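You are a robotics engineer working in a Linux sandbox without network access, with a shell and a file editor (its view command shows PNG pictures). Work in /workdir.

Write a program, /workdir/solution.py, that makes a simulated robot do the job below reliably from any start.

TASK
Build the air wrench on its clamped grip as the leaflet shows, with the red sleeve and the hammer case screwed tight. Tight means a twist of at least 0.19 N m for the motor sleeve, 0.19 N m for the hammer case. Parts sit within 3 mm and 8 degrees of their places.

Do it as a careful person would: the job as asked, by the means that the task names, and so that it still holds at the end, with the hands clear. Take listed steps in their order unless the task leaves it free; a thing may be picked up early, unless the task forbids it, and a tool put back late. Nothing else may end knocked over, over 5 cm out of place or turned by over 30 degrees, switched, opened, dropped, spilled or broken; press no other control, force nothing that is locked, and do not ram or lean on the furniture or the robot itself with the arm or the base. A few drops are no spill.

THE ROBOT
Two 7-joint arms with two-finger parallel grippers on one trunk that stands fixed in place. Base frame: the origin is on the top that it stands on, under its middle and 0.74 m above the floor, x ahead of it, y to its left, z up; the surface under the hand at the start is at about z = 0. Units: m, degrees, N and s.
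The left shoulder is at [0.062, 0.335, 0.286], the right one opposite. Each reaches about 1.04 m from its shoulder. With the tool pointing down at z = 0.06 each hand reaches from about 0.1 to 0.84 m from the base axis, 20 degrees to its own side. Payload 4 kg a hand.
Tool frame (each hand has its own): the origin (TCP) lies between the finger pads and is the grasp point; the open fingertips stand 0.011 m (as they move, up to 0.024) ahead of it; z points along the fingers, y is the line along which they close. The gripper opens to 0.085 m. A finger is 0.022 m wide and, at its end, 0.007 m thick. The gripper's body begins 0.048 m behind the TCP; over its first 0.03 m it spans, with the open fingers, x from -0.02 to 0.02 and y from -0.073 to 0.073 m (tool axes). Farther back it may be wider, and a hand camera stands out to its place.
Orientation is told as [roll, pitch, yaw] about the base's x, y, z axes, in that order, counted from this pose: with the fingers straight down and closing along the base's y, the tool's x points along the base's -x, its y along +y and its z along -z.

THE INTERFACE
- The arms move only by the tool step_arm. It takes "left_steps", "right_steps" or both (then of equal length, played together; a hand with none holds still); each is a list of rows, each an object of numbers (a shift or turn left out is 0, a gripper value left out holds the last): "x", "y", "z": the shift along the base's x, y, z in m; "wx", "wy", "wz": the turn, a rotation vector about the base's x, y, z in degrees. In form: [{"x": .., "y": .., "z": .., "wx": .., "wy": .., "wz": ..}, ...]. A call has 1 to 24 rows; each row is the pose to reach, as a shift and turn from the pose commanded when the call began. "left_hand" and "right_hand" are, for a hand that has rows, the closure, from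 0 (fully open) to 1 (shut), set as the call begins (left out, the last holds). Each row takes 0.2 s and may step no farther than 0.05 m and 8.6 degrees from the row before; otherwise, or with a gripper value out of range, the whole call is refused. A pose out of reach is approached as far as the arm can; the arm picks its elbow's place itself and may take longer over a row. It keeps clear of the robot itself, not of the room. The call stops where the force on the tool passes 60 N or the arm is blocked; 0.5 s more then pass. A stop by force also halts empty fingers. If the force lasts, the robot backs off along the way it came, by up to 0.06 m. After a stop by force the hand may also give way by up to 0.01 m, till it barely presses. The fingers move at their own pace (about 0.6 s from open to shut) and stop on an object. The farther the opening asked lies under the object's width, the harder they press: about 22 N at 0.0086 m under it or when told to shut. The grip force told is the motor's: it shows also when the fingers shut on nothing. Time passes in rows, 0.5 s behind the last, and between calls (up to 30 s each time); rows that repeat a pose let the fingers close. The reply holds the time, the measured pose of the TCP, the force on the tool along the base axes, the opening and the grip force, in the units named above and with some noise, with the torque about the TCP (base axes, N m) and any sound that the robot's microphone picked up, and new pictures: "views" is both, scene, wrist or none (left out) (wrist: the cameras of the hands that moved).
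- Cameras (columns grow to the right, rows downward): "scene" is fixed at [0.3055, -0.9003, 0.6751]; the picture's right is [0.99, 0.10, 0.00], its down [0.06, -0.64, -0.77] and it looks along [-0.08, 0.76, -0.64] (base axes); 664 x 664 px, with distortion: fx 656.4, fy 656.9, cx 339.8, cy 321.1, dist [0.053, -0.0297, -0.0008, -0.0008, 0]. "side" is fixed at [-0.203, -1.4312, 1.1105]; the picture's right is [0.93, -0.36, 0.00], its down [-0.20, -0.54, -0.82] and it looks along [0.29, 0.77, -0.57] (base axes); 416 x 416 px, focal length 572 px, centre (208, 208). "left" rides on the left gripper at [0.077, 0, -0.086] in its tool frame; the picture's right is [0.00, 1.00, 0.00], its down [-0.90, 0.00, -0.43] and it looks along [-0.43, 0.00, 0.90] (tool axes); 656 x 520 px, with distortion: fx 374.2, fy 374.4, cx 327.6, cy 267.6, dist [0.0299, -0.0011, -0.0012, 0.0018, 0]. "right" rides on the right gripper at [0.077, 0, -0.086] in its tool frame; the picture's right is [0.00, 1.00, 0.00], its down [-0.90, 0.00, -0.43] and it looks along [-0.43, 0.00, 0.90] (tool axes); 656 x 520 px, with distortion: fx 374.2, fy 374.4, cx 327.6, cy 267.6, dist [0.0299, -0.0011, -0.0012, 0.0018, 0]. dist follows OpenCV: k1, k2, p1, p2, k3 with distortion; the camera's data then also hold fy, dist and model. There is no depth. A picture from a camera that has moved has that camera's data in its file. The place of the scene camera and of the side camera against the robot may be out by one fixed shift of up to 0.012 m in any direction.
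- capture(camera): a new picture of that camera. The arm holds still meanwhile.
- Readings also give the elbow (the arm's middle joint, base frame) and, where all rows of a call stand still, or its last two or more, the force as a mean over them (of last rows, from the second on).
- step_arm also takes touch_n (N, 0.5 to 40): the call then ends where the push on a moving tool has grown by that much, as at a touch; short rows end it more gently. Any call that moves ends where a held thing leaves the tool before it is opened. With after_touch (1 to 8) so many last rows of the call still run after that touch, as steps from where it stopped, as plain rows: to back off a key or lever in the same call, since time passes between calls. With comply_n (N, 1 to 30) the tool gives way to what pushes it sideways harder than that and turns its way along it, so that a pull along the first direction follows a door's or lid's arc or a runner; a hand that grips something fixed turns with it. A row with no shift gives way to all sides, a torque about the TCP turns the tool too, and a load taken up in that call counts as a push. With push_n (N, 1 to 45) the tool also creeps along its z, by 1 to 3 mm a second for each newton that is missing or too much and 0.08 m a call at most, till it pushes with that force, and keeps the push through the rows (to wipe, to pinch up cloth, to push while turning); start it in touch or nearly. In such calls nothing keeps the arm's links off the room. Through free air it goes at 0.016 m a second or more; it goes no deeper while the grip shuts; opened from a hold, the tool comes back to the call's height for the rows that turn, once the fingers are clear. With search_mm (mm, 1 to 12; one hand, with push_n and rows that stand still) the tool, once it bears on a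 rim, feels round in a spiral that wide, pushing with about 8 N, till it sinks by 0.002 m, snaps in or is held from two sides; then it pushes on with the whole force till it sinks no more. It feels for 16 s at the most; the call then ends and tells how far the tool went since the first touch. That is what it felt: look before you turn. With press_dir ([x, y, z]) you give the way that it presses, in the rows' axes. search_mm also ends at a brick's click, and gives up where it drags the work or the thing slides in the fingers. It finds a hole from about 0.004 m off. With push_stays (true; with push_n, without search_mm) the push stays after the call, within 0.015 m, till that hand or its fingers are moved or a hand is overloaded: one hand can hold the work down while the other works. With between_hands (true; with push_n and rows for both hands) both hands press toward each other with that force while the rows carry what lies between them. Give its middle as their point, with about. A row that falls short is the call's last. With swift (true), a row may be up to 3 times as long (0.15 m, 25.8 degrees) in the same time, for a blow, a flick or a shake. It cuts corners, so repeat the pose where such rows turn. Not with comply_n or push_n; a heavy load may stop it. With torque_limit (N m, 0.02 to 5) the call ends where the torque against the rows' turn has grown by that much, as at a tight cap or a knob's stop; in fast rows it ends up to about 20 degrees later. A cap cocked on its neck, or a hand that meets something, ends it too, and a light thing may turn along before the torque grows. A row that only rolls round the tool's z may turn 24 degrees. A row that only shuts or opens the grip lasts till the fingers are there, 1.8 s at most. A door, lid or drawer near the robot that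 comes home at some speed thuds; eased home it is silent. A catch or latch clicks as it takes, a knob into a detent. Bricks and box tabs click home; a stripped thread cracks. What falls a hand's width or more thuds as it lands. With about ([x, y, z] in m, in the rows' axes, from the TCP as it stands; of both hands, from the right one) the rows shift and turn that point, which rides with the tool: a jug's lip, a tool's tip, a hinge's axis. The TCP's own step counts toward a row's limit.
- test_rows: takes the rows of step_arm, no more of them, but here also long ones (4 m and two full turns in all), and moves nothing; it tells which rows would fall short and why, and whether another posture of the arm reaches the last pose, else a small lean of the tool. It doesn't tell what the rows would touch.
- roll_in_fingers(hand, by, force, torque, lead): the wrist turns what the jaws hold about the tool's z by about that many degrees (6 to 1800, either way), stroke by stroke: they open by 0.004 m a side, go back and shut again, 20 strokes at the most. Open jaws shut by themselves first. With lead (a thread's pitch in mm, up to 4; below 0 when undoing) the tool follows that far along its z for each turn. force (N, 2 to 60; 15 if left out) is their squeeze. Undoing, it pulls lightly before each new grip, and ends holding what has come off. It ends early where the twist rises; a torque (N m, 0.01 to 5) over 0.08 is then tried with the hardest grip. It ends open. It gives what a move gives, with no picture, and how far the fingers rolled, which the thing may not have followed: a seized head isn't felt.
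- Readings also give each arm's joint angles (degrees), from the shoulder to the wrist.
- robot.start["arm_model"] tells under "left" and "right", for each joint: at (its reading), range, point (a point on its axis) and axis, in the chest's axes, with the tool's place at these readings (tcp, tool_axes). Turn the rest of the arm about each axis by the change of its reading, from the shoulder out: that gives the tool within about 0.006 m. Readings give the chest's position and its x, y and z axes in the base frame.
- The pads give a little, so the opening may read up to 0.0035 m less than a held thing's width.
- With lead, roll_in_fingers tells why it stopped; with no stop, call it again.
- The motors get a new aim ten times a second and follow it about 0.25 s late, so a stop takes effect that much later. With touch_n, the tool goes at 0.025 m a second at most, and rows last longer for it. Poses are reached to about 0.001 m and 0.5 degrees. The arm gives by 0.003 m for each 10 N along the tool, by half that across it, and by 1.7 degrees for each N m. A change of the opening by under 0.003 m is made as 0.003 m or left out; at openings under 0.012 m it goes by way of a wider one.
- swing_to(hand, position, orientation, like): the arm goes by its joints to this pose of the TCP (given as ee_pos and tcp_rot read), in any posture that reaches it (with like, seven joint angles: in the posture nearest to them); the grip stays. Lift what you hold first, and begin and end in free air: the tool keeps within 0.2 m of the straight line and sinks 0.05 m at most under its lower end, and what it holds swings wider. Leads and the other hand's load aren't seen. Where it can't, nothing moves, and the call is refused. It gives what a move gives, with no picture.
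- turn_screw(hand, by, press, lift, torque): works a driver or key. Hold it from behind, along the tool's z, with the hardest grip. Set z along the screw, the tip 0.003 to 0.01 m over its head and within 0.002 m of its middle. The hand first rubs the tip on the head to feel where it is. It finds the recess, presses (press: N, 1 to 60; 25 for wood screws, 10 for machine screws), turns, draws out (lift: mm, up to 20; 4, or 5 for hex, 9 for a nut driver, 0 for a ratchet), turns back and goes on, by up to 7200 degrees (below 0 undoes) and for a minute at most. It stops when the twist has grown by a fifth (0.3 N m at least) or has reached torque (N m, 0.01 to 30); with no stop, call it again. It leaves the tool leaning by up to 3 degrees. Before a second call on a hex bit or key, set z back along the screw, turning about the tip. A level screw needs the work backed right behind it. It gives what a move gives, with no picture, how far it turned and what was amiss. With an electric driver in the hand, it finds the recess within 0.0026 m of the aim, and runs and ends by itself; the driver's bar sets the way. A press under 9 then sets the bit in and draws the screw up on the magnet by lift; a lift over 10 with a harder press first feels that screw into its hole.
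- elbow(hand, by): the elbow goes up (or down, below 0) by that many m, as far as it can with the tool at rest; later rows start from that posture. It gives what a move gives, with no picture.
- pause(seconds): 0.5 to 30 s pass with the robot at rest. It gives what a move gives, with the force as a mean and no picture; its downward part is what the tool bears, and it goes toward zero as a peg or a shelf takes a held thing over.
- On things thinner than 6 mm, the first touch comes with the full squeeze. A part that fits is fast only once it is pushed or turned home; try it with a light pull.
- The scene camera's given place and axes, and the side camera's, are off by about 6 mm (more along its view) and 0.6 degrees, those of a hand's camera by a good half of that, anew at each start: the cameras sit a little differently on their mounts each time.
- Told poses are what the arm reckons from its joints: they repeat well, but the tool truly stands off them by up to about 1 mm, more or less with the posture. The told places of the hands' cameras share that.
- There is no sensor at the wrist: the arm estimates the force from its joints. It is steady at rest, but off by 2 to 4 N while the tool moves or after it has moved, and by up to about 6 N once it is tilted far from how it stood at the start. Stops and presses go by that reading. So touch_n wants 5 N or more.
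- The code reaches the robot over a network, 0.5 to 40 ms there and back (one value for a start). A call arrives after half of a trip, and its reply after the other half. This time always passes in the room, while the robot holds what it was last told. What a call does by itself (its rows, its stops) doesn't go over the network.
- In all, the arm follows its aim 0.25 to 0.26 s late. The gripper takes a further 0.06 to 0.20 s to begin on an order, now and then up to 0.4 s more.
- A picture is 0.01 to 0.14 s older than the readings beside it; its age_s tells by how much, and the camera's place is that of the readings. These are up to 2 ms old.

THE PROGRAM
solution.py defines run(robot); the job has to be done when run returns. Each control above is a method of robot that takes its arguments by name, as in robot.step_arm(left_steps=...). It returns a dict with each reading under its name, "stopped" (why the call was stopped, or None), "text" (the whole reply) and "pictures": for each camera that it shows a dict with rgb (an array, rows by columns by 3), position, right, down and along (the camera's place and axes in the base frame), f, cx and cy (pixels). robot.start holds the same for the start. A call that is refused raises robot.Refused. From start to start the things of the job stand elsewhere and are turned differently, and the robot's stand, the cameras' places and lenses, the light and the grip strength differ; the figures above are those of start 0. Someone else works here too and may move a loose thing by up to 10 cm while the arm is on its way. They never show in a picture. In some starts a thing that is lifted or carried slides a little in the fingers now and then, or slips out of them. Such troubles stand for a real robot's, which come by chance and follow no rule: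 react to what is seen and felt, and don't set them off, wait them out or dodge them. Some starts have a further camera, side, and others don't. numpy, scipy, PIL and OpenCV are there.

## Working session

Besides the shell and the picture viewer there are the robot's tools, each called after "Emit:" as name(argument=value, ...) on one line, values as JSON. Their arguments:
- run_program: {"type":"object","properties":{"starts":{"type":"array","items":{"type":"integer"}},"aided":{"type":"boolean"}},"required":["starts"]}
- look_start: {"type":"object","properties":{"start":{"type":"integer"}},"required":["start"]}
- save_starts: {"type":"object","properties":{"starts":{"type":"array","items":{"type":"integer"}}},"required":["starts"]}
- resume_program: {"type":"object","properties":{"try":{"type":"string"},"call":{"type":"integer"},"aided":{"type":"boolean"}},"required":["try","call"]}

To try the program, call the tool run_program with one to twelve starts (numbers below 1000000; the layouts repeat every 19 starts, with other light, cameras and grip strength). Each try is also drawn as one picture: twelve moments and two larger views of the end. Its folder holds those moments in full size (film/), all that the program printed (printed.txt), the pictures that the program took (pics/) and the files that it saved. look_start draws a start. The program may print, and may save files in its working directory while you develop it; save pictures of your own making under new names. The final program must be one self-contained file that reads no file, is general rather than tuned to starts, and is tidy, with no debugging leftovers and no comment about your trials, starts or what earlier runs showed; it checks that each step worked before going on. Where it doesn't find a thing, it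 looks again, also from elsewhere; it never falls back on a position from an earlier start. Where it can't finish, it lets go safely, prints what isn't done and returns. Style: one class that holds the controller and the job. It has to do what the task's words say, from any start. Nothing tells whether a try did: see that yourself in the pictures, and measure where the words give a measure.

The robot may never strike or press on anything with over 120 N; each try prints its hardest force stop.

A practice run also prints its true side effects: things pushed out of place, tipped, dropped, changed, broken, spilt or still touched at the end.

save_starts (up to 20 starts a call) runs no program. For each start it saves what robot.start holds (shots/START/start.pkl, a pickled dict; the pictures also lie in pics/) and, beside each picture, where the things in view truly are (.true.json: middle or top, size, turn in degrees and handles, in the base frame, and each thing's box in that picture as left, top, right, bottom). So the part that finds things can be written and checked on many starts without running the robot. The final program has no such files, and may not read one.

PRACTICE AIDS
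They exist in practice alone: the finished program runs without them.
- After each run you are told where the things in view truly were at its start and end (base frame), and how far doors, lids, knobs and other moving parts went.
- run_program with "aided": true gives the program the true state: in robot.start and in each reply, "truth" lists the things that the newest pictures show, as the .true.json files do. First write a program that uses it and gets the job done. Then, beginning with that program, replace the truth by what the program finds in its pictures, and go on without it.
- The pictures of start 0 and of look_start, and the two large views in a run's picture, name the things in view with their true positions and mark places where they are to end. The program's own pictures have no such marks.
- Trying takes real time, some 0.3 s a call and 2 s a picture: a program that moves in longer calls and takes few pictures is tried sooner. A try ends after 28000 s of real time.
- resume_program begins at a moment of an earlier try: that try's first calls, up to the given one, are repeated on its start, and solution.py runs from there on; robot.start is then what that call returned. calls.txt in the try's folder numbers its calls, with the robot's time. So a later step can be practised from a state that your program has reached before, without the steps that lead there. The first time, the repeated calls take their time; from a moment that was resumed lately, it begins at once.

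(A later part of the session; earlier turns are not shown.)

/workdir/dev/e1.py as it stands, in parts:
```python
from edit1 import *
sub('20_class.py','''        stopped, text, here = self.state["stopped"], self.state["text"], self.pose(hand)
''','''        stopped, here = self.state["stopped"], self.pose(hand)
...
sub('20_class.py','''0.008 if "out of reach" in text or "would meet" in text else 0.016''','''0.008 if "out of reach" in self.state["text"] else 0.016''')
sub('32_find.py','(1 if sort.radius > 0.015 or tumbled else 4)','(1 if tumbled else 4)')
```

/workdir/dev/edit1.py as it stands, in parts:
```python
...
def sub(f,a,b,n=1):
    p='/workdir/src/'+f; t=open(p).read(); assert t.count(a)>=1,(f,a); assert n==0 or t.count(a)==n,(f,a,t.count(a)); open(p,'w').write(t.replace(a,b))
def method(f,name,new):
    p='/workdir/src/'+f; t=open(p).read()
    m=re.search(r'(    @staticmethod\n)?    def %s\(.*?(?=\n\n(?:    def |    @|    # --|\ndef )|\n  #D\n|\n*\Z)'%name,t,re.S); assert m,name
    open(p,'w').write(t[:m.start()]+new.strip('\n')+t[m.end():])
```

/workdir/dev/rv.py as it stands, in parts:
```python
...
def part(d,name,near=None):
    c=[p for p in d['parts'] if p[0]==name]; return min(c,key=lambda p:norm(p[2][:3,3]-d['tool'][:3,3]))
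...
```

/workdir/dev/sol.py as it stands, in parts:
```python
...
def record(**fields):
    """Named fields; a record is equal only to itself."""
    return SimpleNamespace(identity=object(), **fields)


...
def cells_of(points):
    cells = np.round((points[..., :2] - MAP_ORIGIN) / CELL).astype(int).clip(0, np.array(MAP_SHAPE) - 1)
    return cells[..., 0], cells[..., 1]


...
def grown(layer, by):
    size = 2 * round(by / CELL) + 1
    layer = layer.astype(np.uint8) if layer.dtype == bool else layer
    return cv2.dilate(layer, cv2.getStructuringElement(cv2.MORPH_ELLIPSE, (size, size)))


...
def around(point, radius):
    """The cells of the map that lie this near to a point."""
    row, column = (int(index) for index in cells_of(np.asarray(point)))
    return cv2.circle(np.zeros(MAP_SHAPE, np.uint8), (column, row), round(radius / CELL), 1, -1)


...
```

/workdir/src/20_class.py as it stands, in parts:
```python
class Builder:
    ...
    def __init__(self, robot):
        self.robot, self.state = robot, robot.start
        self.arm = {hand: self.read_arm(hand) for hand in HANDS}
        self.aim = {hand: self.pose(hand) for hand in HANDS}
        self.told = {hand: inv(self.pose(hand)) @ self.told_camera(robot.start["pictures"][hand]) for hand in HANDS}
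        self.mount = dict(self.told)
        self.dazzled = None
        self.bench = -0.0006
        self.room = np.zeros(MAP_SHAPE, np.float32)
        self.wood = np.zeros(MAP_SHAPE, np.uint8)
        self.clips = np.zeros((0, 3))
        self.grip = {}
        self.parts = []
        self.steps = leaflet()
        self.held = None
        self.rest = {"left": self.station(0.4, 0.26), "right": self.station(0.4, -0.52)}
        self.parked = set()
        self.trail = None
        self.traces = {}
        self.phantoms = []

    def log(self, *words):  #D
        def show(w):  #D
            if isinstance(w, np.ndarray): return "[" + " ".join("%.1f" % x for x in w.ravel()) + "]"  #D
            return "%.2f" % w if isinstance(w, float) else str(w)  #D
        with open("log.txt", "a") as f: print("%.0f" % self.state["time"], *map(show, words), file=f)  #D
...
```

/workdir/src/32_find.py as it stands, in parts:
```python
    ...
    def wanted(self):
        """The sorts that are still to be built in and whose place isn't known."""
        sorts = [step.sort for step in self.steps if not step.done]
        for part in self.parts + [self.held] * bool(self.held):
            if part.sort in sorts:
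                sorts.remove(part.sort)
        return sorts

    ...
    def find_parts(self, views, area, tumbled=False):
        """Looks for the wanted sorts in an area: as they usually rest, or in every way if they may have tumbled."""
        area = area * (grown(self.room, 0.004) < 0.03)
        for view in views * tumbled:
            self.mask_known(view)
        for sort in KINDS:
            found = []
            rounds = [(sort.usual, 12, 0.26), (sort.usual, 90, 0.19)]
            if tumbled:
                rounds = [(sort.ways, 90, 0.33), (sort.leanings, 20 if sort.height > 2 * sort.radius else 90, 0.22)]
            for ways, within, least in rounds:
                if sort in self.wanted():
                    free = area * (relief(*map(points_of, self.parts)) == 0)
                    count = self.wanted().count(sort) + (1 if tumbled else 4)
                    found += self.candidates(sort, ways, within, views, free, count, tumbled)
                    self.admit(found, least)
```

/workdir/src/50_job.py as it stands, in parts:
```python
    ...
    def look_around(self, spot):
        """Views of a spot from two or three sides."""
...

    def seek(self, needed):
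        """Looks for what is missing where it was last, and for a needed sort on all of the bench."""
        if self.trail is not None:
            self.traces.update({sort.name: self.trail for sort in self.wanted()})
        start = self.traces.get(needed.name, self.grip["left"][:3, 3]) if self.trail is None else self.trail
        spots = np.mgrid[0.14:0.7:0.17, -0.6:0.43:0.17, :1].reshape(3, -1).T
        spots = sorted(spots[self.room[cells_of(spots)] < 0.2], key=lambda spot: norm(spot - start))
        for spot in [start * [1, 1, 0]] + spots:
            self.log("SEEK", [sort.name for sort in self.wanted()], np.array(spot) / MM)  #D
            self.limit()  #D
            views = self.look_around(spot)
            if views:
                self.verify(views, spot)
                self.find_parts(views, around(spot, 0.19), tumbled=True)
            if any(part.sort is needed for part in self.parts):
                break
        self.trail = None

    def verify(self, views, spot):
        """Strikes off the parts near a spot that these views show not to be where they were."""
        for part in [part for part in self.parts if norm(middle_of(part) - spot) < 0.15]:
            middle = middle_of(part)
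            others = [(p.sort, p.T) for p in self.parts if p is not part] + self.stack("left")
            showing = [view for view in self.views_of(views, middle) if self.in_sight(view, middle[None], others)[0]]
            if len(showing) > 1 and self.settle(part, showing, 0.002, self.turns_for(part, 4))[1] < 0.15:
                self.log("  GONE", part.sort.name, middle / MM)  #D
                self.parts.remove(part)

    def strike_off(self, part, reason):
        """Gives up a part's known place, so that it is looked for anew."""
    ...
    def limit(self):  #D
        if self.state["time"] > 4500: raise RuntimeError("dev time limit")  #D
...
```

```bash
cd /workdir && cat src/00_base.py src/12_kinds.py src/14_maps.py src/16_steps.py; grep -h SQUARE runs/*/log.txt | awk '{print $4}' | sort -n | uniq -c | tr '\n' ';'
```

```text
"""Builds the air wrench on its clamped grip, part by part, as the leaflet shows.

The hand cameras are calibrated on the grip, every part is found and measured by
fitting its edges, and each step is looked at before the next one begins.
Shapes are written in millimetres; everything else is in m, degrees and N.
"""
import math
from contextlib import suppress
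from itertools import product
from types import SimpleNamespace

import cv2
import numpy as np
from numpy.linalg import inv, norm
from scipy.spatial.transform import Rotation

MM = 0.001
X, Y, Z = np.eye(3)
DOWN = np.diag([-1.0, 1.0, -1.0])
HANDS = ("left", "right")
TIGHT = 0.5  # N m; the job asks for 0.19
RACK = 0.0165  # the height of the wooden racks


def record(**fields):
    """Named fields; a record is equal only to itself."""
    return SimpleNamespace(identity=object(), **fields)


def other_than(hand):
    return HANDS[hand == "left"]


# ---------------------------------------------------------------- geometry

def unit(v):
    return v / (norm(v, axis=-1, keepdims=True) + 1e-12)


def turn(axis, degrees):
    return Rotation.from_rotvec(np.multiply.outer(np.radians(degrees), axis)).as_matrix()


def rotvec(R):
    return Rotation.from_matrix(R).as_rotvec(degrees=True)


def frame(p=(0, 0, 0), R=np.eye(3)):
    T = np.zeros(np.broadcast_shapes(np.shape(p)[:-1], np.shape(R)[:-2]) + (4, 4))
    T[..., :3, :3], T[..., :3, 3], T[..., 3, 3] = R, p, 1
    return T


def spin(degrees):
    return frame(R=turn(Z, degrees))


def shifted(T, by):
    return frame(T[..., :3, 3] + by, T[..., :3, :3])


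def turned(T, R, about):
    """The pose turned by R about a point."""
    return frame(about, R) @ frame(-np.asarray(about)) @ T


def apply(T, points):
    origin = T[:3, 3] if T.ndim == 2 else T[:, None, :3, 3]
    return np.asarray(points, float) @ np.swapaxes(T[..., :3, :3], -1, -2) + origin


def wrap(degrees, period=360):
    return (degrees + period / 2) % period - period / 2


def bearing_of(v):
    return math.degrees(math.atan2(v[1], v[0]))


def corners(low, high):
    return np.array([[x, y, z] for x in (low[0], high[0]) for y in (low[1], high[1])
                     for z in (low[2], high[2])], float)


def box_skin(low, high, step):
    """Points all over the outside of a box."""
    ticks = [np.linspace(a, b, math.ceil((b - a) / step) + 1) for a, b in zip(low, high)]
    points = np.stack(np.meshgrid(*ticks), -1).reshape(-1, 3)
    return points[((points == low) | (points == high)).any(1)] * MM


def ring(radius, z, x=0, y=0, oval=(1, 1)):
    """Edge samples (point, tangent) of a level circle or oval."""
    rx, ry = radius * np.array(oval)
    count = int(np.clip(rx * 2.6, 14, 60))
    a = (np.arange(count) + 0.5) * 2 * np.pi / count
    c, s = np.cos(a), np.sin(a)
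    return np.c_[(x + rx * c) * MM, (y + ry * s) * MM, 0 * a + z * MM, -s, c, 0 * a]


def line(a, b, count=None):
    """Edge samples (point, tangent) of a straight edge."""
    a, b = np.array(a, float), np.array(b, float)
    count = count or int(np.clip(norm(b - a) / 2, 3, 24))
    along = (np.arange(count) + 0.5) / count
    return np.c_[(a + np.outer(along, b - a)) * MM, np.tile(unit(b - a), (count, 1))]


def tube(outer, bottom, top, inner=0, x=0, y=0):
    return outer, bottom, top, inner, x, y


def flanks(body, eye):
    """The two straight outlines of a tube as seen from a point."""
    radius, bottom, top, _, x, y = body
    to_eye = eye[:2] / MM - [x, y]
    half = math.acos(min(1.0, radius / (norm(to_eye) + 1e-9)))
    feet = [(x + radius * math.cos(a), y + radius * math.sin(a))
            for a in math.atan2(to_eye[1], to_eye[0]) + np.array([-half, half])]
    return np.vstack([line((*foot, bottom), (*foot, top)) for foot in feet])


def hidden(tubes, points, eye):
    """Which points lie behind one of the tubes."""
    if not len(tubes):
        return np.zeros(len(points), bool)
    outer, bottom, top, inner, x, y = np.array(tubes, float).T * MM
    skin = 0.3 * MM
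    ray = eye - points
    rise = np.where(abs(ray[:, 2:]) < 1e-9, 1e-9, ray[:, 2:])
    a, b = (bottom + skin - points[:, 2:]) / rise, (top - skin - points[:, 2:]) / rise
    enter, leave = np.maximum(np.minimum(a, b), 0), np.minimum(np.maximum(a, b), 1)
    px, py = points[:, :1] - x, points[:, 1:2] - y

    def radius(t):
        return np.hypot(px + t * ray[:, :1], py + t * ray[:, 1:2])

    flat = (ray[:, :2] ** 2).sum(1, keepdims=True) + 1e-12
    nearest = np.clip(-(px * ray[:, :1] + py * ray[:, 1:2]) / flat, enter, leave)
    in_wall = (inner == 0) | (np.maximum(radius(enter), radius(leave)) > inner + skin)
    return ((enter < leave) & (radius(nearest) < outer - skin) & in_wall).any(1)


def inside(tubes, points):
    """Which points lie within the outer wall of one of the tubes."""
    x, y, z = np.moveaxis(points / MM, -1, 0)
    return np.any([(np.hypot(x - a, y - b) < outer) & (z > bottom) & (z < top)
                   for outer, bottom, top, _, a, b in tubes], 0)


def sample(image, uv, mode=cv2.INTER_LINEAR):
    uv = np.asarray(uv, np.float32)
    return cv2.remap(image, uv[..., 0], uv[..., 1], mode)


def pixel_shifts(span):
    steps = np.arange(-span, span + 1)
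    return np.stack(np.meshgrid(steps, steps), -1).reshape(-1, 1, 2)


def robust_step(J, residual, weight, state, scale):
    """One reweighted least-squares step; the parameters have unit priors about -state."""
    step = np.zeros(J.shape[1])
    for _ in range(5):
        w = weight / (1 + ((residual - J @ step) / scale) ** 2)
        step = np.linalg.solve(J.T @ (J * w[:, None]) + np.eye(len(step)),
                               J.T @ (w * residual) - state)
    return step


def twisted(T, twist):
    """The pose moved by a shift and a turn about its own origin, both in base axes."""
    return frame(T[:3, 3] + twist[:3],
                 Rotation.from_rotvec(twist[3:6], degrees=True).as_matrix() @ T[:3, :3])


def notches(z):
    edges = []
    for side in (-1, 1):
        edges += [line((22.3 * side, y, z), (25.3 * side, y, z), 5) for y in (-2.35, 2.35)]
        edges.append(line((21.6 * side, -1.8, z), (21.6 * side, 1.8, z), 5))
    return edges


def slots(z):
    pair = np.vstack([line((9, y, z), (18, y, z), 6) for y in (-2.2, 2.2)])
    return [np.c_[pair[:, :3] @ R.T, pair[:, 3:] @ R.T] for R in turn(Z, np.arange(0, 360, 60))]


def lugs(z):
    """The outline of the anvil's hub with its two round lugs."""
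    hub, lug = ring(12.7, z), ring(6.8, z, 13.6)
    lug = lug[lug[:, 0] > 0.0126]
    return [hub[abs(hub[:, 0]) < 0.0102], lug, lug * [-1, 1, 1, -1, 1, 1]]


def block(x, y, bottom, top):
    """The twelve edges of a box, given by its least and greatest x and y."""
    edges = [line((a, b, bottom), (a, b, top)) for a in x for b in y]
    for z in (bottom, top):
        edges += [line((x[0], b, z), (x[1], b, z), 6) for b in y]
        edges += [line((a, y[0], z), (a, y[1], z), 4) for a in x]
    return edges


def standing(material, level, outer, inner=0, tilt=0):
    """A way to stand, and the coloured ring (its level and radii) that gives it away from above."""
    return record(material=material, tilt=tilt, R=turn(Y, tilt), level=level * MM, ring=(outer, inner))


def lying(material, tilt=90, roll=90):
    """A way to lie or lean, by the angle of the part's axis from the vertical."""
    return record(material=material, tilt=tilt, R=turn(Y, tilt) @ turn(Z, roll), level=None, ring=None)


def hold(width, level, depth, azimuths=range(0, 360, 10), sides=(0, -8, 8), endwise=False):
    """A place to grip a part: its width and level there, and how far the fingertips pass that.

    It lists the grasps by azimuth, by pitch (the tool's angle to the part's axis) and by the shift along the pads.
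    """
    pitches = (90,) if endwise else (0, 15, 30, 35, 40, 45, 50, 55, 65, 75, 90, 105, 120, 130, 135, 145, 165, 180)
    grasps = np.array(list(product(azimuths, {wrap(side * pitch) for pitch in pitches for side in (1, -1)}, sides)))
    return record(width=width * MM, centre=Z * level * MM, depth=depth * MM, grasps=grasps,
                  R=turn(Z, grasps[:, 0]) @ turn(X if endwise else Y, grasps[:, 1]) @ DOWN)


def kind(name, tubes, edges, ways, holds, sides=slice(None), period=0, usual=1, reversible=False, rolls=True):
    """A sort of part. Its frame has z along its axis, from the end that goes in first.

    ways are the ways in which it rests, the usual ones first. It is built in by the first of its holds.
    period is the turn after which it looks the same (0: any).
    """
    points, height = skin(tubes), max(t[2] for t in tubes) * MM
    material = " ".join(way.material for way in ways)
    leanings = [lying(material, tilt, roll) for tilt in range(13, 90 if reversible else 180, 13)
                for roll in (90, 0)[:2 - rolls] if all(abs(tilt - way.tilt) > 8 for way in ways)]
    for way in ways + leanings:
        way.T = frame(R=way.R) @ frame(-Z * height / 2)
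        way.T = shifted(way.T, -Z * apply(way.T, points)[:, 2].min())
        way.level = way.level or apply(way.T, Z * height / 2)[2] + 0.002
    return shape(tubes, edges, tubes[sides], name=name, ways=ways, usual=ways[:usual], leanings=leanings, holds=holds,
                 period=period, reversible=reversible, rolls=rolls, skin=points, height=height,
                 radius=norm(points[:, :2], axis=1).max())


def plate(name, material, pocket_up):
    flat, hollow = (0, 12) if pocket_up else (12, 0)
    tubes = [tube(25.9, *sorted((flat, 6)), 6.5), tube(25.9, *sorted((6, hollow)), 14.4)]
    edges = [ring(25.8, 11.9), ring(25.8, 0.1), ring(7.25, flat), ring(15.3, hollow), ring(6.4, 6)]
    ways = [standing(material, 12, 25, 16), standing(material, 12, 25, 16, 180), lying(material)]
    return kind(name, tubes, edges + notches(12) + notches(0), ways, [hold(52, 7, 4.5)], period=180)


STEEL = "grey wall"  # it may mirror the wall
BEARING = kind(
    "bearing", [tube(13.9, 0, 10, 6.2)],
    [ring(r, z) for z in (0, 10) for r in (11.78, 8.16)] + [ring(r, z) for z in (0.5, 9.5) for r in (13.75, 6.5)],
    [standing("red wall brown", 10, 12, 8), lying(STEEL)], [hold(28, 8, 3), hold(28, 5, 3)], reversible=True)
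BRONZE, ALLOY = plate("bronze plate", "brass wood", False), plate("alloy plate", STEEL, True)
ROTOR = kind(
    "rotor", [tube(5.9, 0, 12.5), tube(18.9, 12.5, 52.3), tube(5.9, 52.3, 82)],
    [ring(18.9, 12.8), ring(18.9, 52.3), ring(4.7, 82.3), ring(5, 0)] + slots(52.3) + slots(12.5),
    [standing(STEEL, 52, 18), lying(STEEL)], [hold(12, 66, 8), hold(38, 38, 9)], period=60)
CYLINDER = kind(
    "cylinder", [tube(25.9, 0, 40, 20.5)],
    [ring(25.85, z) for z in (0.1, 39.9)] + [ring(1, z, oval=(20.3, 22)) for z in (0, 40)] + notches(40) + notches(0),
    [standing(STEEL, 40, 26, 21), lying(STEEL)], [hold(52, 25, 8)], period=180, reversible=True)
VANE = kind(
    "vane", [tube(1.5, 0, 40, 0, x) for x in (-4, -2, 0, 2, 4)], block((-5.5, 5.5), (-1.5, 1.5), 0, 40),
    [standing("brown red", 40, 3), lying("brown red"), lying("brown red", roll=0)],
    [hold(3, 34, 5, (0, 180), (-4.5, 4.5)), hold(11, 31, 5, (90, 270)),
     hold(40, 20, 3, range(0, 360, 90), endwise=True)],
    sides=slice(0), period=180, reversible=True, rolls=False)
SLEEVE = kind(
    "sleeve", [tube(30, 0, 82, 27)], [ring(r, z) for z in (0, 82) for r in (29.95, 27.4)],
    [lying("red"), standing("red", 82, 30, 26), standing("red", 82, 30, 26, 180)],
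    [hold(60, 60, 9), hold(60, 41, 7)], usual=2, reversible=True)
CAGE = kind(
    "cage", [tube(21.95, 0, 22, 6), tube(21.95, 22, 43.6, 9.45)],
    [ring(21.9, 43.5), ring(21.9, 0.3), ring(9.45, 43.6), ring(5.9, 22), ring(6.5, 0)]
    + [ring(4.42, 43.6, x) for x in (-15.55, 15.55)],
    [standing(STEEL, 44, 21, 10), standing(STEEL, 44, 21, 8, 180), lying(STEEL)],
    [hold(44, 28, 8), hold(44, 18, 8)], period=180)
PIN = kind(
    "pin", [tube(3.9, 0, 29.3)], [ring(3.25, 29.3), ring(3.9, 0.6)], [standing(STEEL, 29, 3.2), lying(STEEL)],
    [hold(8, 23, 5), hold(8, 27, 2.5), hold(29.5, 14.6, 3, endwise=True)], reversible=True)
BUSH = kind(
    "bush", [tube(8.8, 0, 12, 4.5)], [ring(r, z) for z in (0.2, 11.8) for r in (8.72, 4.6)],
    [standing("brass wood", 12, 8.5, 4.5), lying("brass wood")],
    [hold(18, 9, 3.5), hold(12, 6, 7, endwise=True)], reversible=True)
SPRING = kind(
    "spring", [tube(8.3, 0, 18, 6.5)], [ring(r, z) for z in (0.5, 18) for r in (8.3, 6.5)],
    [standing(STEEL, 17, 8, 5.5), lying(STEEL)], [hold(16.6, 14, 4), hold(18, 9, 7, endwise=True)], reversible=True)
ANVIL = kind(
    "anvil", [tube(3.9, 0, 27.3), tube(10, 37, 66.4), tube(6.8, 27.3, 37, 0, 13.6), tube(6.8, 27.3, 37, 0, -13.6),
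              tube(12.7, 27.3, 37), tube(6.3, 66.4, 81.4)],
    [ring(3.3, 1), ring(10, 37), ring(10, 66.4)] + lugs(27.3) + lugs(37) + block((-6.1, 6.1), (-6.1, 6.1), 66.4, 81.4),
    [lying(STEEL, 96.4), standing(STEEL, 37, 12, 0, 180)],
    [hold(20, 55, 5), hold(7.8, 13, 6), hold(12.7, 76, 5, range(0, 360, 90))],
    sides=slice(4), period=180)
CASE = kind(
    "case",
    [tube(26.1, 0, 7.9, 24), tube(29.8, 7.9, 13, 24), tube(27.45, 20, 53, 24), tube(15.6, 63.9, 81.3, 10.5),
     tube(28.6, 13, 20, 24), tube(26, 53, 57.5, 10.5), tube(24.1, 57.5, 60.7, 10.5), tube(15.6, 60.7, 64, 10.5)],
    [ring(24.15, 0), ring(29.8, 7.9), ring(24.1, 60.7), ring(15.6, 63.9), ring(15.55, 80), ring(13, 81.3),
     ring(10.55, 80.5)],
    [lying(STEEL, 94.2), standing(STEEL, 62, 26), standing(STEEL, 78, 27, 22, 180)],
    [hold(54.7, 46, 9), hold(55, 32, 7)], sides=slice(4), usual=2)
KINDS = (SLEEVE, BRONZE, CASE, ROTOR, CYLINDER, CAGE, ALLOY, ANVIL, BEARING, BUSH, VANE, SPRING, PIN)

# Materials by their colour against the bench: log(red / green), log(blue / green).
MATERIALS = {"bench": (0.0, 0.0), "grey": (0.19, 0.14), "blue": (0.02, 0.3), "brass": (0.42, -0.52),
             "wood": (0.42, -0.25), "brown": (0.66, -0.22), "red": (0.7, 0.02), "wall": (0.42, 0.15)}


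# -------------------------------------------------------------------- maps

CELL = 2 * MM
MAP_ORIGIN = np.array([-0.128, -0.8])
MAP_SHAPE = (512, 800)


def cells_of(points):
    cells = np.round((points[..., :2] - MAP_ORIGIN) / CELL).astype(int).clip(0, np.array(MAP_SHAPE) - 1)
    return cells[..., 0], cells[..., 1]


def relief(*clouds):
    """A map with the height of the highest point in each cell."""
    heights = np.zeros(MAP_SHAPE, np.float32)
    for points in clouds:
        np.maximum.at(heights, cells_of(points), points[:, 2])
    return heights


def grown(layer, by):
    size = 2 * round(by / CELL) + 1
    layer = layer.astype(np.uint8) if layer.dtype == bool else layer
    return cv2.dilate(layer, cv2.getStructuringElement(cv2.MORPH_ELLIPSE, (size, size)))


def opened(mask, radius):
    """The mask without what is too narrow for a disc of this radius."""
    return grown(1 - grown(mask == 0, radius), radius)


def loose_part(sort, T, **facts):
    """A part at rest.

    laid_out: the robot put it there; sure: its ends, though they look alike, are told apart;
    doubt: the cost of going for a part that the pictures bear out poorly.
    """
    return record(**{"sort": sort, "T": T, "failures": [], "laid_out": False, "sure": False, "doubt": 0, **facts})


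def end_for_end(sort, T):
    return T @ frame(Z * sort.height, turn(Y, 180))


def middle_of(part):
    return apply(part.T, Z * part.sort.height / 2)


def upright(part):
    return abs(part.T[2, 2]) > 0.995


def points_of(part):
    return apply(part.T, part.sort.skin)


def overlap(part, other):
    """Whether two parts would take up the same piece of the bench."""
    a, b = (set(zip(*cells_of(points_of(p)[::3]))) for p in (part, other))
    return len(a & b) > 0.2 * min(len(a), len(b))


def around(point, radius):
    """The cells of the map that lie this near to a point."""
    row, column = (int(index) for index in cells_of(np.asarray(point)))
    return cv2.circle(np.zeros(MAP_SHAPE, np.uint8), (column, row), round(radius / CELL), 1, -1)


# ------------------------------------------------------------- the leaflet

def step(sort, z, entry, host, yaw=0, at=(0, 0), free=None, across=90, outside=0, pitches=(0,), lead=0, rides=False):
    """One part's seat in the grip's frame, and the way in.

    From the level entry on it may touch something; at the level free it is let go to slide home, or screwed.
    host is the earlier step that it is lined up with; if it rides on that, it turns with it.
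    across bounds the angle between the jaws' travel and the handle, outside keeps the tool off the axis,
    and lead is the pitch of its thread.
    """
    return record(sort=sort, seat=frame(np.array([*at, z]) * MM, turn(Z, yaw)), entry=entry * MM, host=host,
                  free=(free or z) * MM, bears=bool(lead or not free), across=across, outside=outside * MM,
                  pitches=pitches, lead=lead, rides=rides, done=False)


def leaflet():
    bearing = step(BEARING, 36.5, 40.5, None, across=20)
    bronze = step(BRONZE, 40.5, 101, None, 90, across=20)
    rotor = step(ROTOR, 40.3, 52.5, bronze)
    cylinder = step(CYLINDER, 52.5, 101, rotor, 90, across=50)
    vanes = [step(VANE, 52.5, 92.5, rotor, yaw, 14.4 * turn(Z, yaw)[:2, 0], free=74, outside=18, rides=True)
             for yaw in range(0, 360, 60)]
    alloy = step(ALLOY, 92.5, 122.5, rotor, 90, across=50)
    upper = step(BEARING, 98.5, 122.5, alloy, free=100.5)
    sleeve = step(SLEEVE, 32.5, 105, alloy, free=37, lead=1.5)
    cage = step(CAGE, 108.5, 122.5, upper, 90)
    pins = [step(PIN, 123, 152.5, cage, at=(0, y), free=136, rides=True) for y in (-15.55, 15.55)]
    bush = step(BUSH, 122.5, 152.5, cage, free=148)
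    spring = step(SPRING, 134.5, 152.5, cage, free=143.5)
    anvil = step(ANVIL, 125.5, 153, cage, 90, pitches=(40, 45, 50, 55))
    case = step(CASE, 106.5, 207, cage, free=111.5, lead=1.5)
    return [bearing, bronze, rotor, cylinder, *vanes, alloy, upper, sleeve, cage, *pins, bush, spring, anvil, case]
      1 -62;      1 -52;      1 -46;      2 -34;      1 -24;      1 -22;      2 -16;      1 -8;      1 -4;      5 -2;      5 0;      6 2;      4 4;      1 6;      1 10;
```

```bash
cd /workdir && cp -r src src_v8 && cd dev && python3 found.py && cat > e_v9.py <<'EOF'
from edit1 import *
sub('32_find.py','''        area = area * (grown(self.room, 0.004) < 0.03)
''','''        feet = np.any([around(ball, ball[3] + 0.015) for ball in STAND if ball[2] < 0.03], 0)
        area = area * (grown(self.room, 0.004) < 0.03) * ~feet
''')
method('50_job.py','seek','''
    def seek(self, needed):
        """Looks for what is missing where it was last, and for a needed sort on all of the bench.

        Spots that were combed in vain since the last part was gripped come last.
        """
        if self.trail is not None:
            self.traces.update({sort.name: self.trail for sort in self.wanted()})
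        start = self.traces.get(needed.name, self.grip["left"][:3, 3]) if self.trail is None else self.trail
        spots = np.mgrid[0.14:0.7:0.17, -0.6:0.43:0.17, :1].reshape(3, -1).T
        spots = sorted(spots[self.room[cells_of(spots)] < 0.2],
                       key=lambda spot: (self.combed.count(tuple(spot)), norm(spot - start)))
        for spot in [start * [1, 1, 0]] + spots:
            self.log("SEEK", [sort.name for sort in self.wanted()], np.array(spot) / MM)  #D
            self.limit()  #D
            views = self.look_around(spot)
            if views:
                self.verify(views, spot)
                self.find_parts(views, around(spot, 0.19), tumbled=True)
            if any(part.sort is needed for part in self.parts):
                break
            self.combed.append(tuple(spot))
        self.trail = None
''')
sub('20_class.py','''        self.traces = {}
''','''        self.traces = {}
        self.combed = []
''')
sub('50_job.py','''        self.parts.remove(part)
        self.held = record(''','''        self.parts.remove(part)
        self.combed = []
        self.held = record(''')
EOF
python3 e_v9.py; sed -n 245,262p ../src/50_job.py
```

```text
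alloy plate true 16 51/68 53/69 53/68 54/68 54/68 56/69 56/66 56/69 56/68 57/69 57/68 59/70 59/69 59/69 60/69 60/69
anvil true 21 27/76 28/80 28/80 32/74 33/78 33/77 34/76 36/76 36/80 36/75 36/72 37/84 39/84 40/80 41/76 42/77
bearing true 34 28/57 38/92 38/92 39/82 40/76 40/76 40/81 40/81 40/86 40/82 41/85 41/90 41/88 41/85 41/91 42/90
bearing FALSE 2 26/57l 42/85
bearing unreach 2 34/56l 45/57l
bronze plate true 18 55/65 56/67 56/64 56/65 57/67 57/64 57/67 57/55 59/43 59/67 60/68 60/67 60/69 60/68 60/68 61/69
bronze plate FALSE 7 22/64 22/62l 23/59 24/54 24/53 43/47l 43/48l
bronze plate unreach 12 23/58l 24/70l 26/69l 26/41 26/49l 27/63 28/78l 28/49l 28/66l 30/59 30/80l 40/81
bush true 19 45/88 46/89 47/90 49/61 49/93 50/94 50/92 50/94 51/92 51/89 51/94 51/94 51/94 51/95 52/87 53/94
bush FALSE 1 49/92
bush unreach 1 46/92
cage true 20 40/87 41/86 43/85 44/86 45/83 46/84 47/86 47/83 47/82 47/81 48/84 48/85 50/83 50/86 51/83 52/84
cage FALSE 1 49/86
case true 21 26/65l 31/65 33/78l 34/74l 34/88 36/87 36/50 38/64 38/85 39/87 40/83 40/87 41/86 41/81 42/80 43/80
case FALSE 1 32/87
cylinder true 28 35/83 37/86 38/83 38/85 39/86 39/86 39/88 39/86 41/85 41/78 41/82 41/81 41/82 42/81 42/86 43/83
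cylinder FALSE 1 43/81
pin true 54 23/80 23/78 23/76 23/73 24/83 24/70 24/85 24/75 24/69 25/73 25/86 26/86 26/86 26/84 26/75 26/72
pin FALSE 25 22/31l 22/64^l 23/82l 23/82l 23/45^l 23/63^l 23/59^l 24/64 24/68^ 24/60^l 25/66l 25/33l 27/62l 27/63 27/40l 27/88 28/68^ 28/57l 30/75^ 31/56l 31/47l 32/54l 32/54l 33/33l 40/96
pin unreach 28 22/55 23/66l 23/70 23/70l 24/65l 24/71 24/70 25/67l 25/43 25/67 25/71l 26/64l 26/71 26/67 26/43l 27/72 27/63 28/66l 28/74l 30/60l 30/68^l 31/65l 31/75 32/63 33/69 34/32 36/65 37/73
pin gone 1 22/43
rotor true 20 28/80l 31/80 32/83 32/78 33/82 34/74 34/66 35/82 35/83 35/77 35/81 36/82 38/80 38/85 42/86 42/87
sleeve true 20 41/50 46/52 47/47 52/73 53/74 53/71 54/74 55/75 55/68 55/71 55/67 56/72 56/67 56/73 56/71 57/75
spring true 16 24/64l 26/78 32/71 32/84 35/71 35/79 36/85 36/83 37/90 39/86 40/85 41/79 41/79 42/85 42/82 43/80
spring FALSE 3 26/67 28/70 39/85
vane true 120 25/71 26/83l 27/61 30/69l 30/66l 31/71 31/54 32/84 32/65l 33/66 33/66 33/93 33/94 34/66 34/73 34/87
vane FALSE 63 26/49 26/48l 27/65l 27/67l 27/30^ 28/37l 28/63l 28/65l 28/42l 28/58l 28/49 28/38^ 28/66l 28/53 28/70l 30/51l 31/52l 32/67l 32/36l 33/53l 33/53 33/36l 34/69 36/60 39/68 39/30l 45/86 50/76 50/75 52/76
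vane unreach 67 31/72l 31/78l 33/82l 33/72l 33/66l 33/75l 33/64 34/78l 34/83l 34/66 34/74 35/76l 35/81l 35/73 38/71 40/72 42/74l 42/82 45/85 46/86 46/86 46/85l 47/75 48/78 48/81 48/50 48/73 51/79 51/76 52/77
vane gone 3 25/55l 47/71 49/72
                break
        self.log("  held", first, len(views))  #D
        if not np.allclose(tool @ held.T, T): self.log("  SLID", best, axes.T @ (apply(tool @ held.T @ inv(T), pivot) - pivot) / MM, axes.T @ rotvec((tool @ held.T)[:3, :3] @ T[:3, :3].T))  #D
        return best

    def set_down(self, target):
        """Lowers the held part till it rests on the bench, and lets it go."""
        hand = self.held.hand
        self.travel(hand, shifted(target.T @ inv(self.held.T), Z * 0.035))
        self.measure_held([self.look(hand)])
        tool = target.T @ inv(self.held.T)
        self.move(hand, shifted(tool, Z * 0.025), 0.01)
        if not self.nudge(hand, -Z * 0.018, stride=0.005, touch_n=9):
            self.nudge(hand, -Z * 0.018, stride=0.0015, touch_n=7)
        self.log("  down", self.state["stopped"] is not None, (self.pose(hand)[:3, 3] - tool[:3, 3]) / MM, np.array(self.state[hand + "_ft_force"]))  #D
        self.let_go()
        self.parts.append(target)
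        self.nudge(hand, Z * (points_of(target)[:, 2].max() + 0.005), stride=0.012)
```

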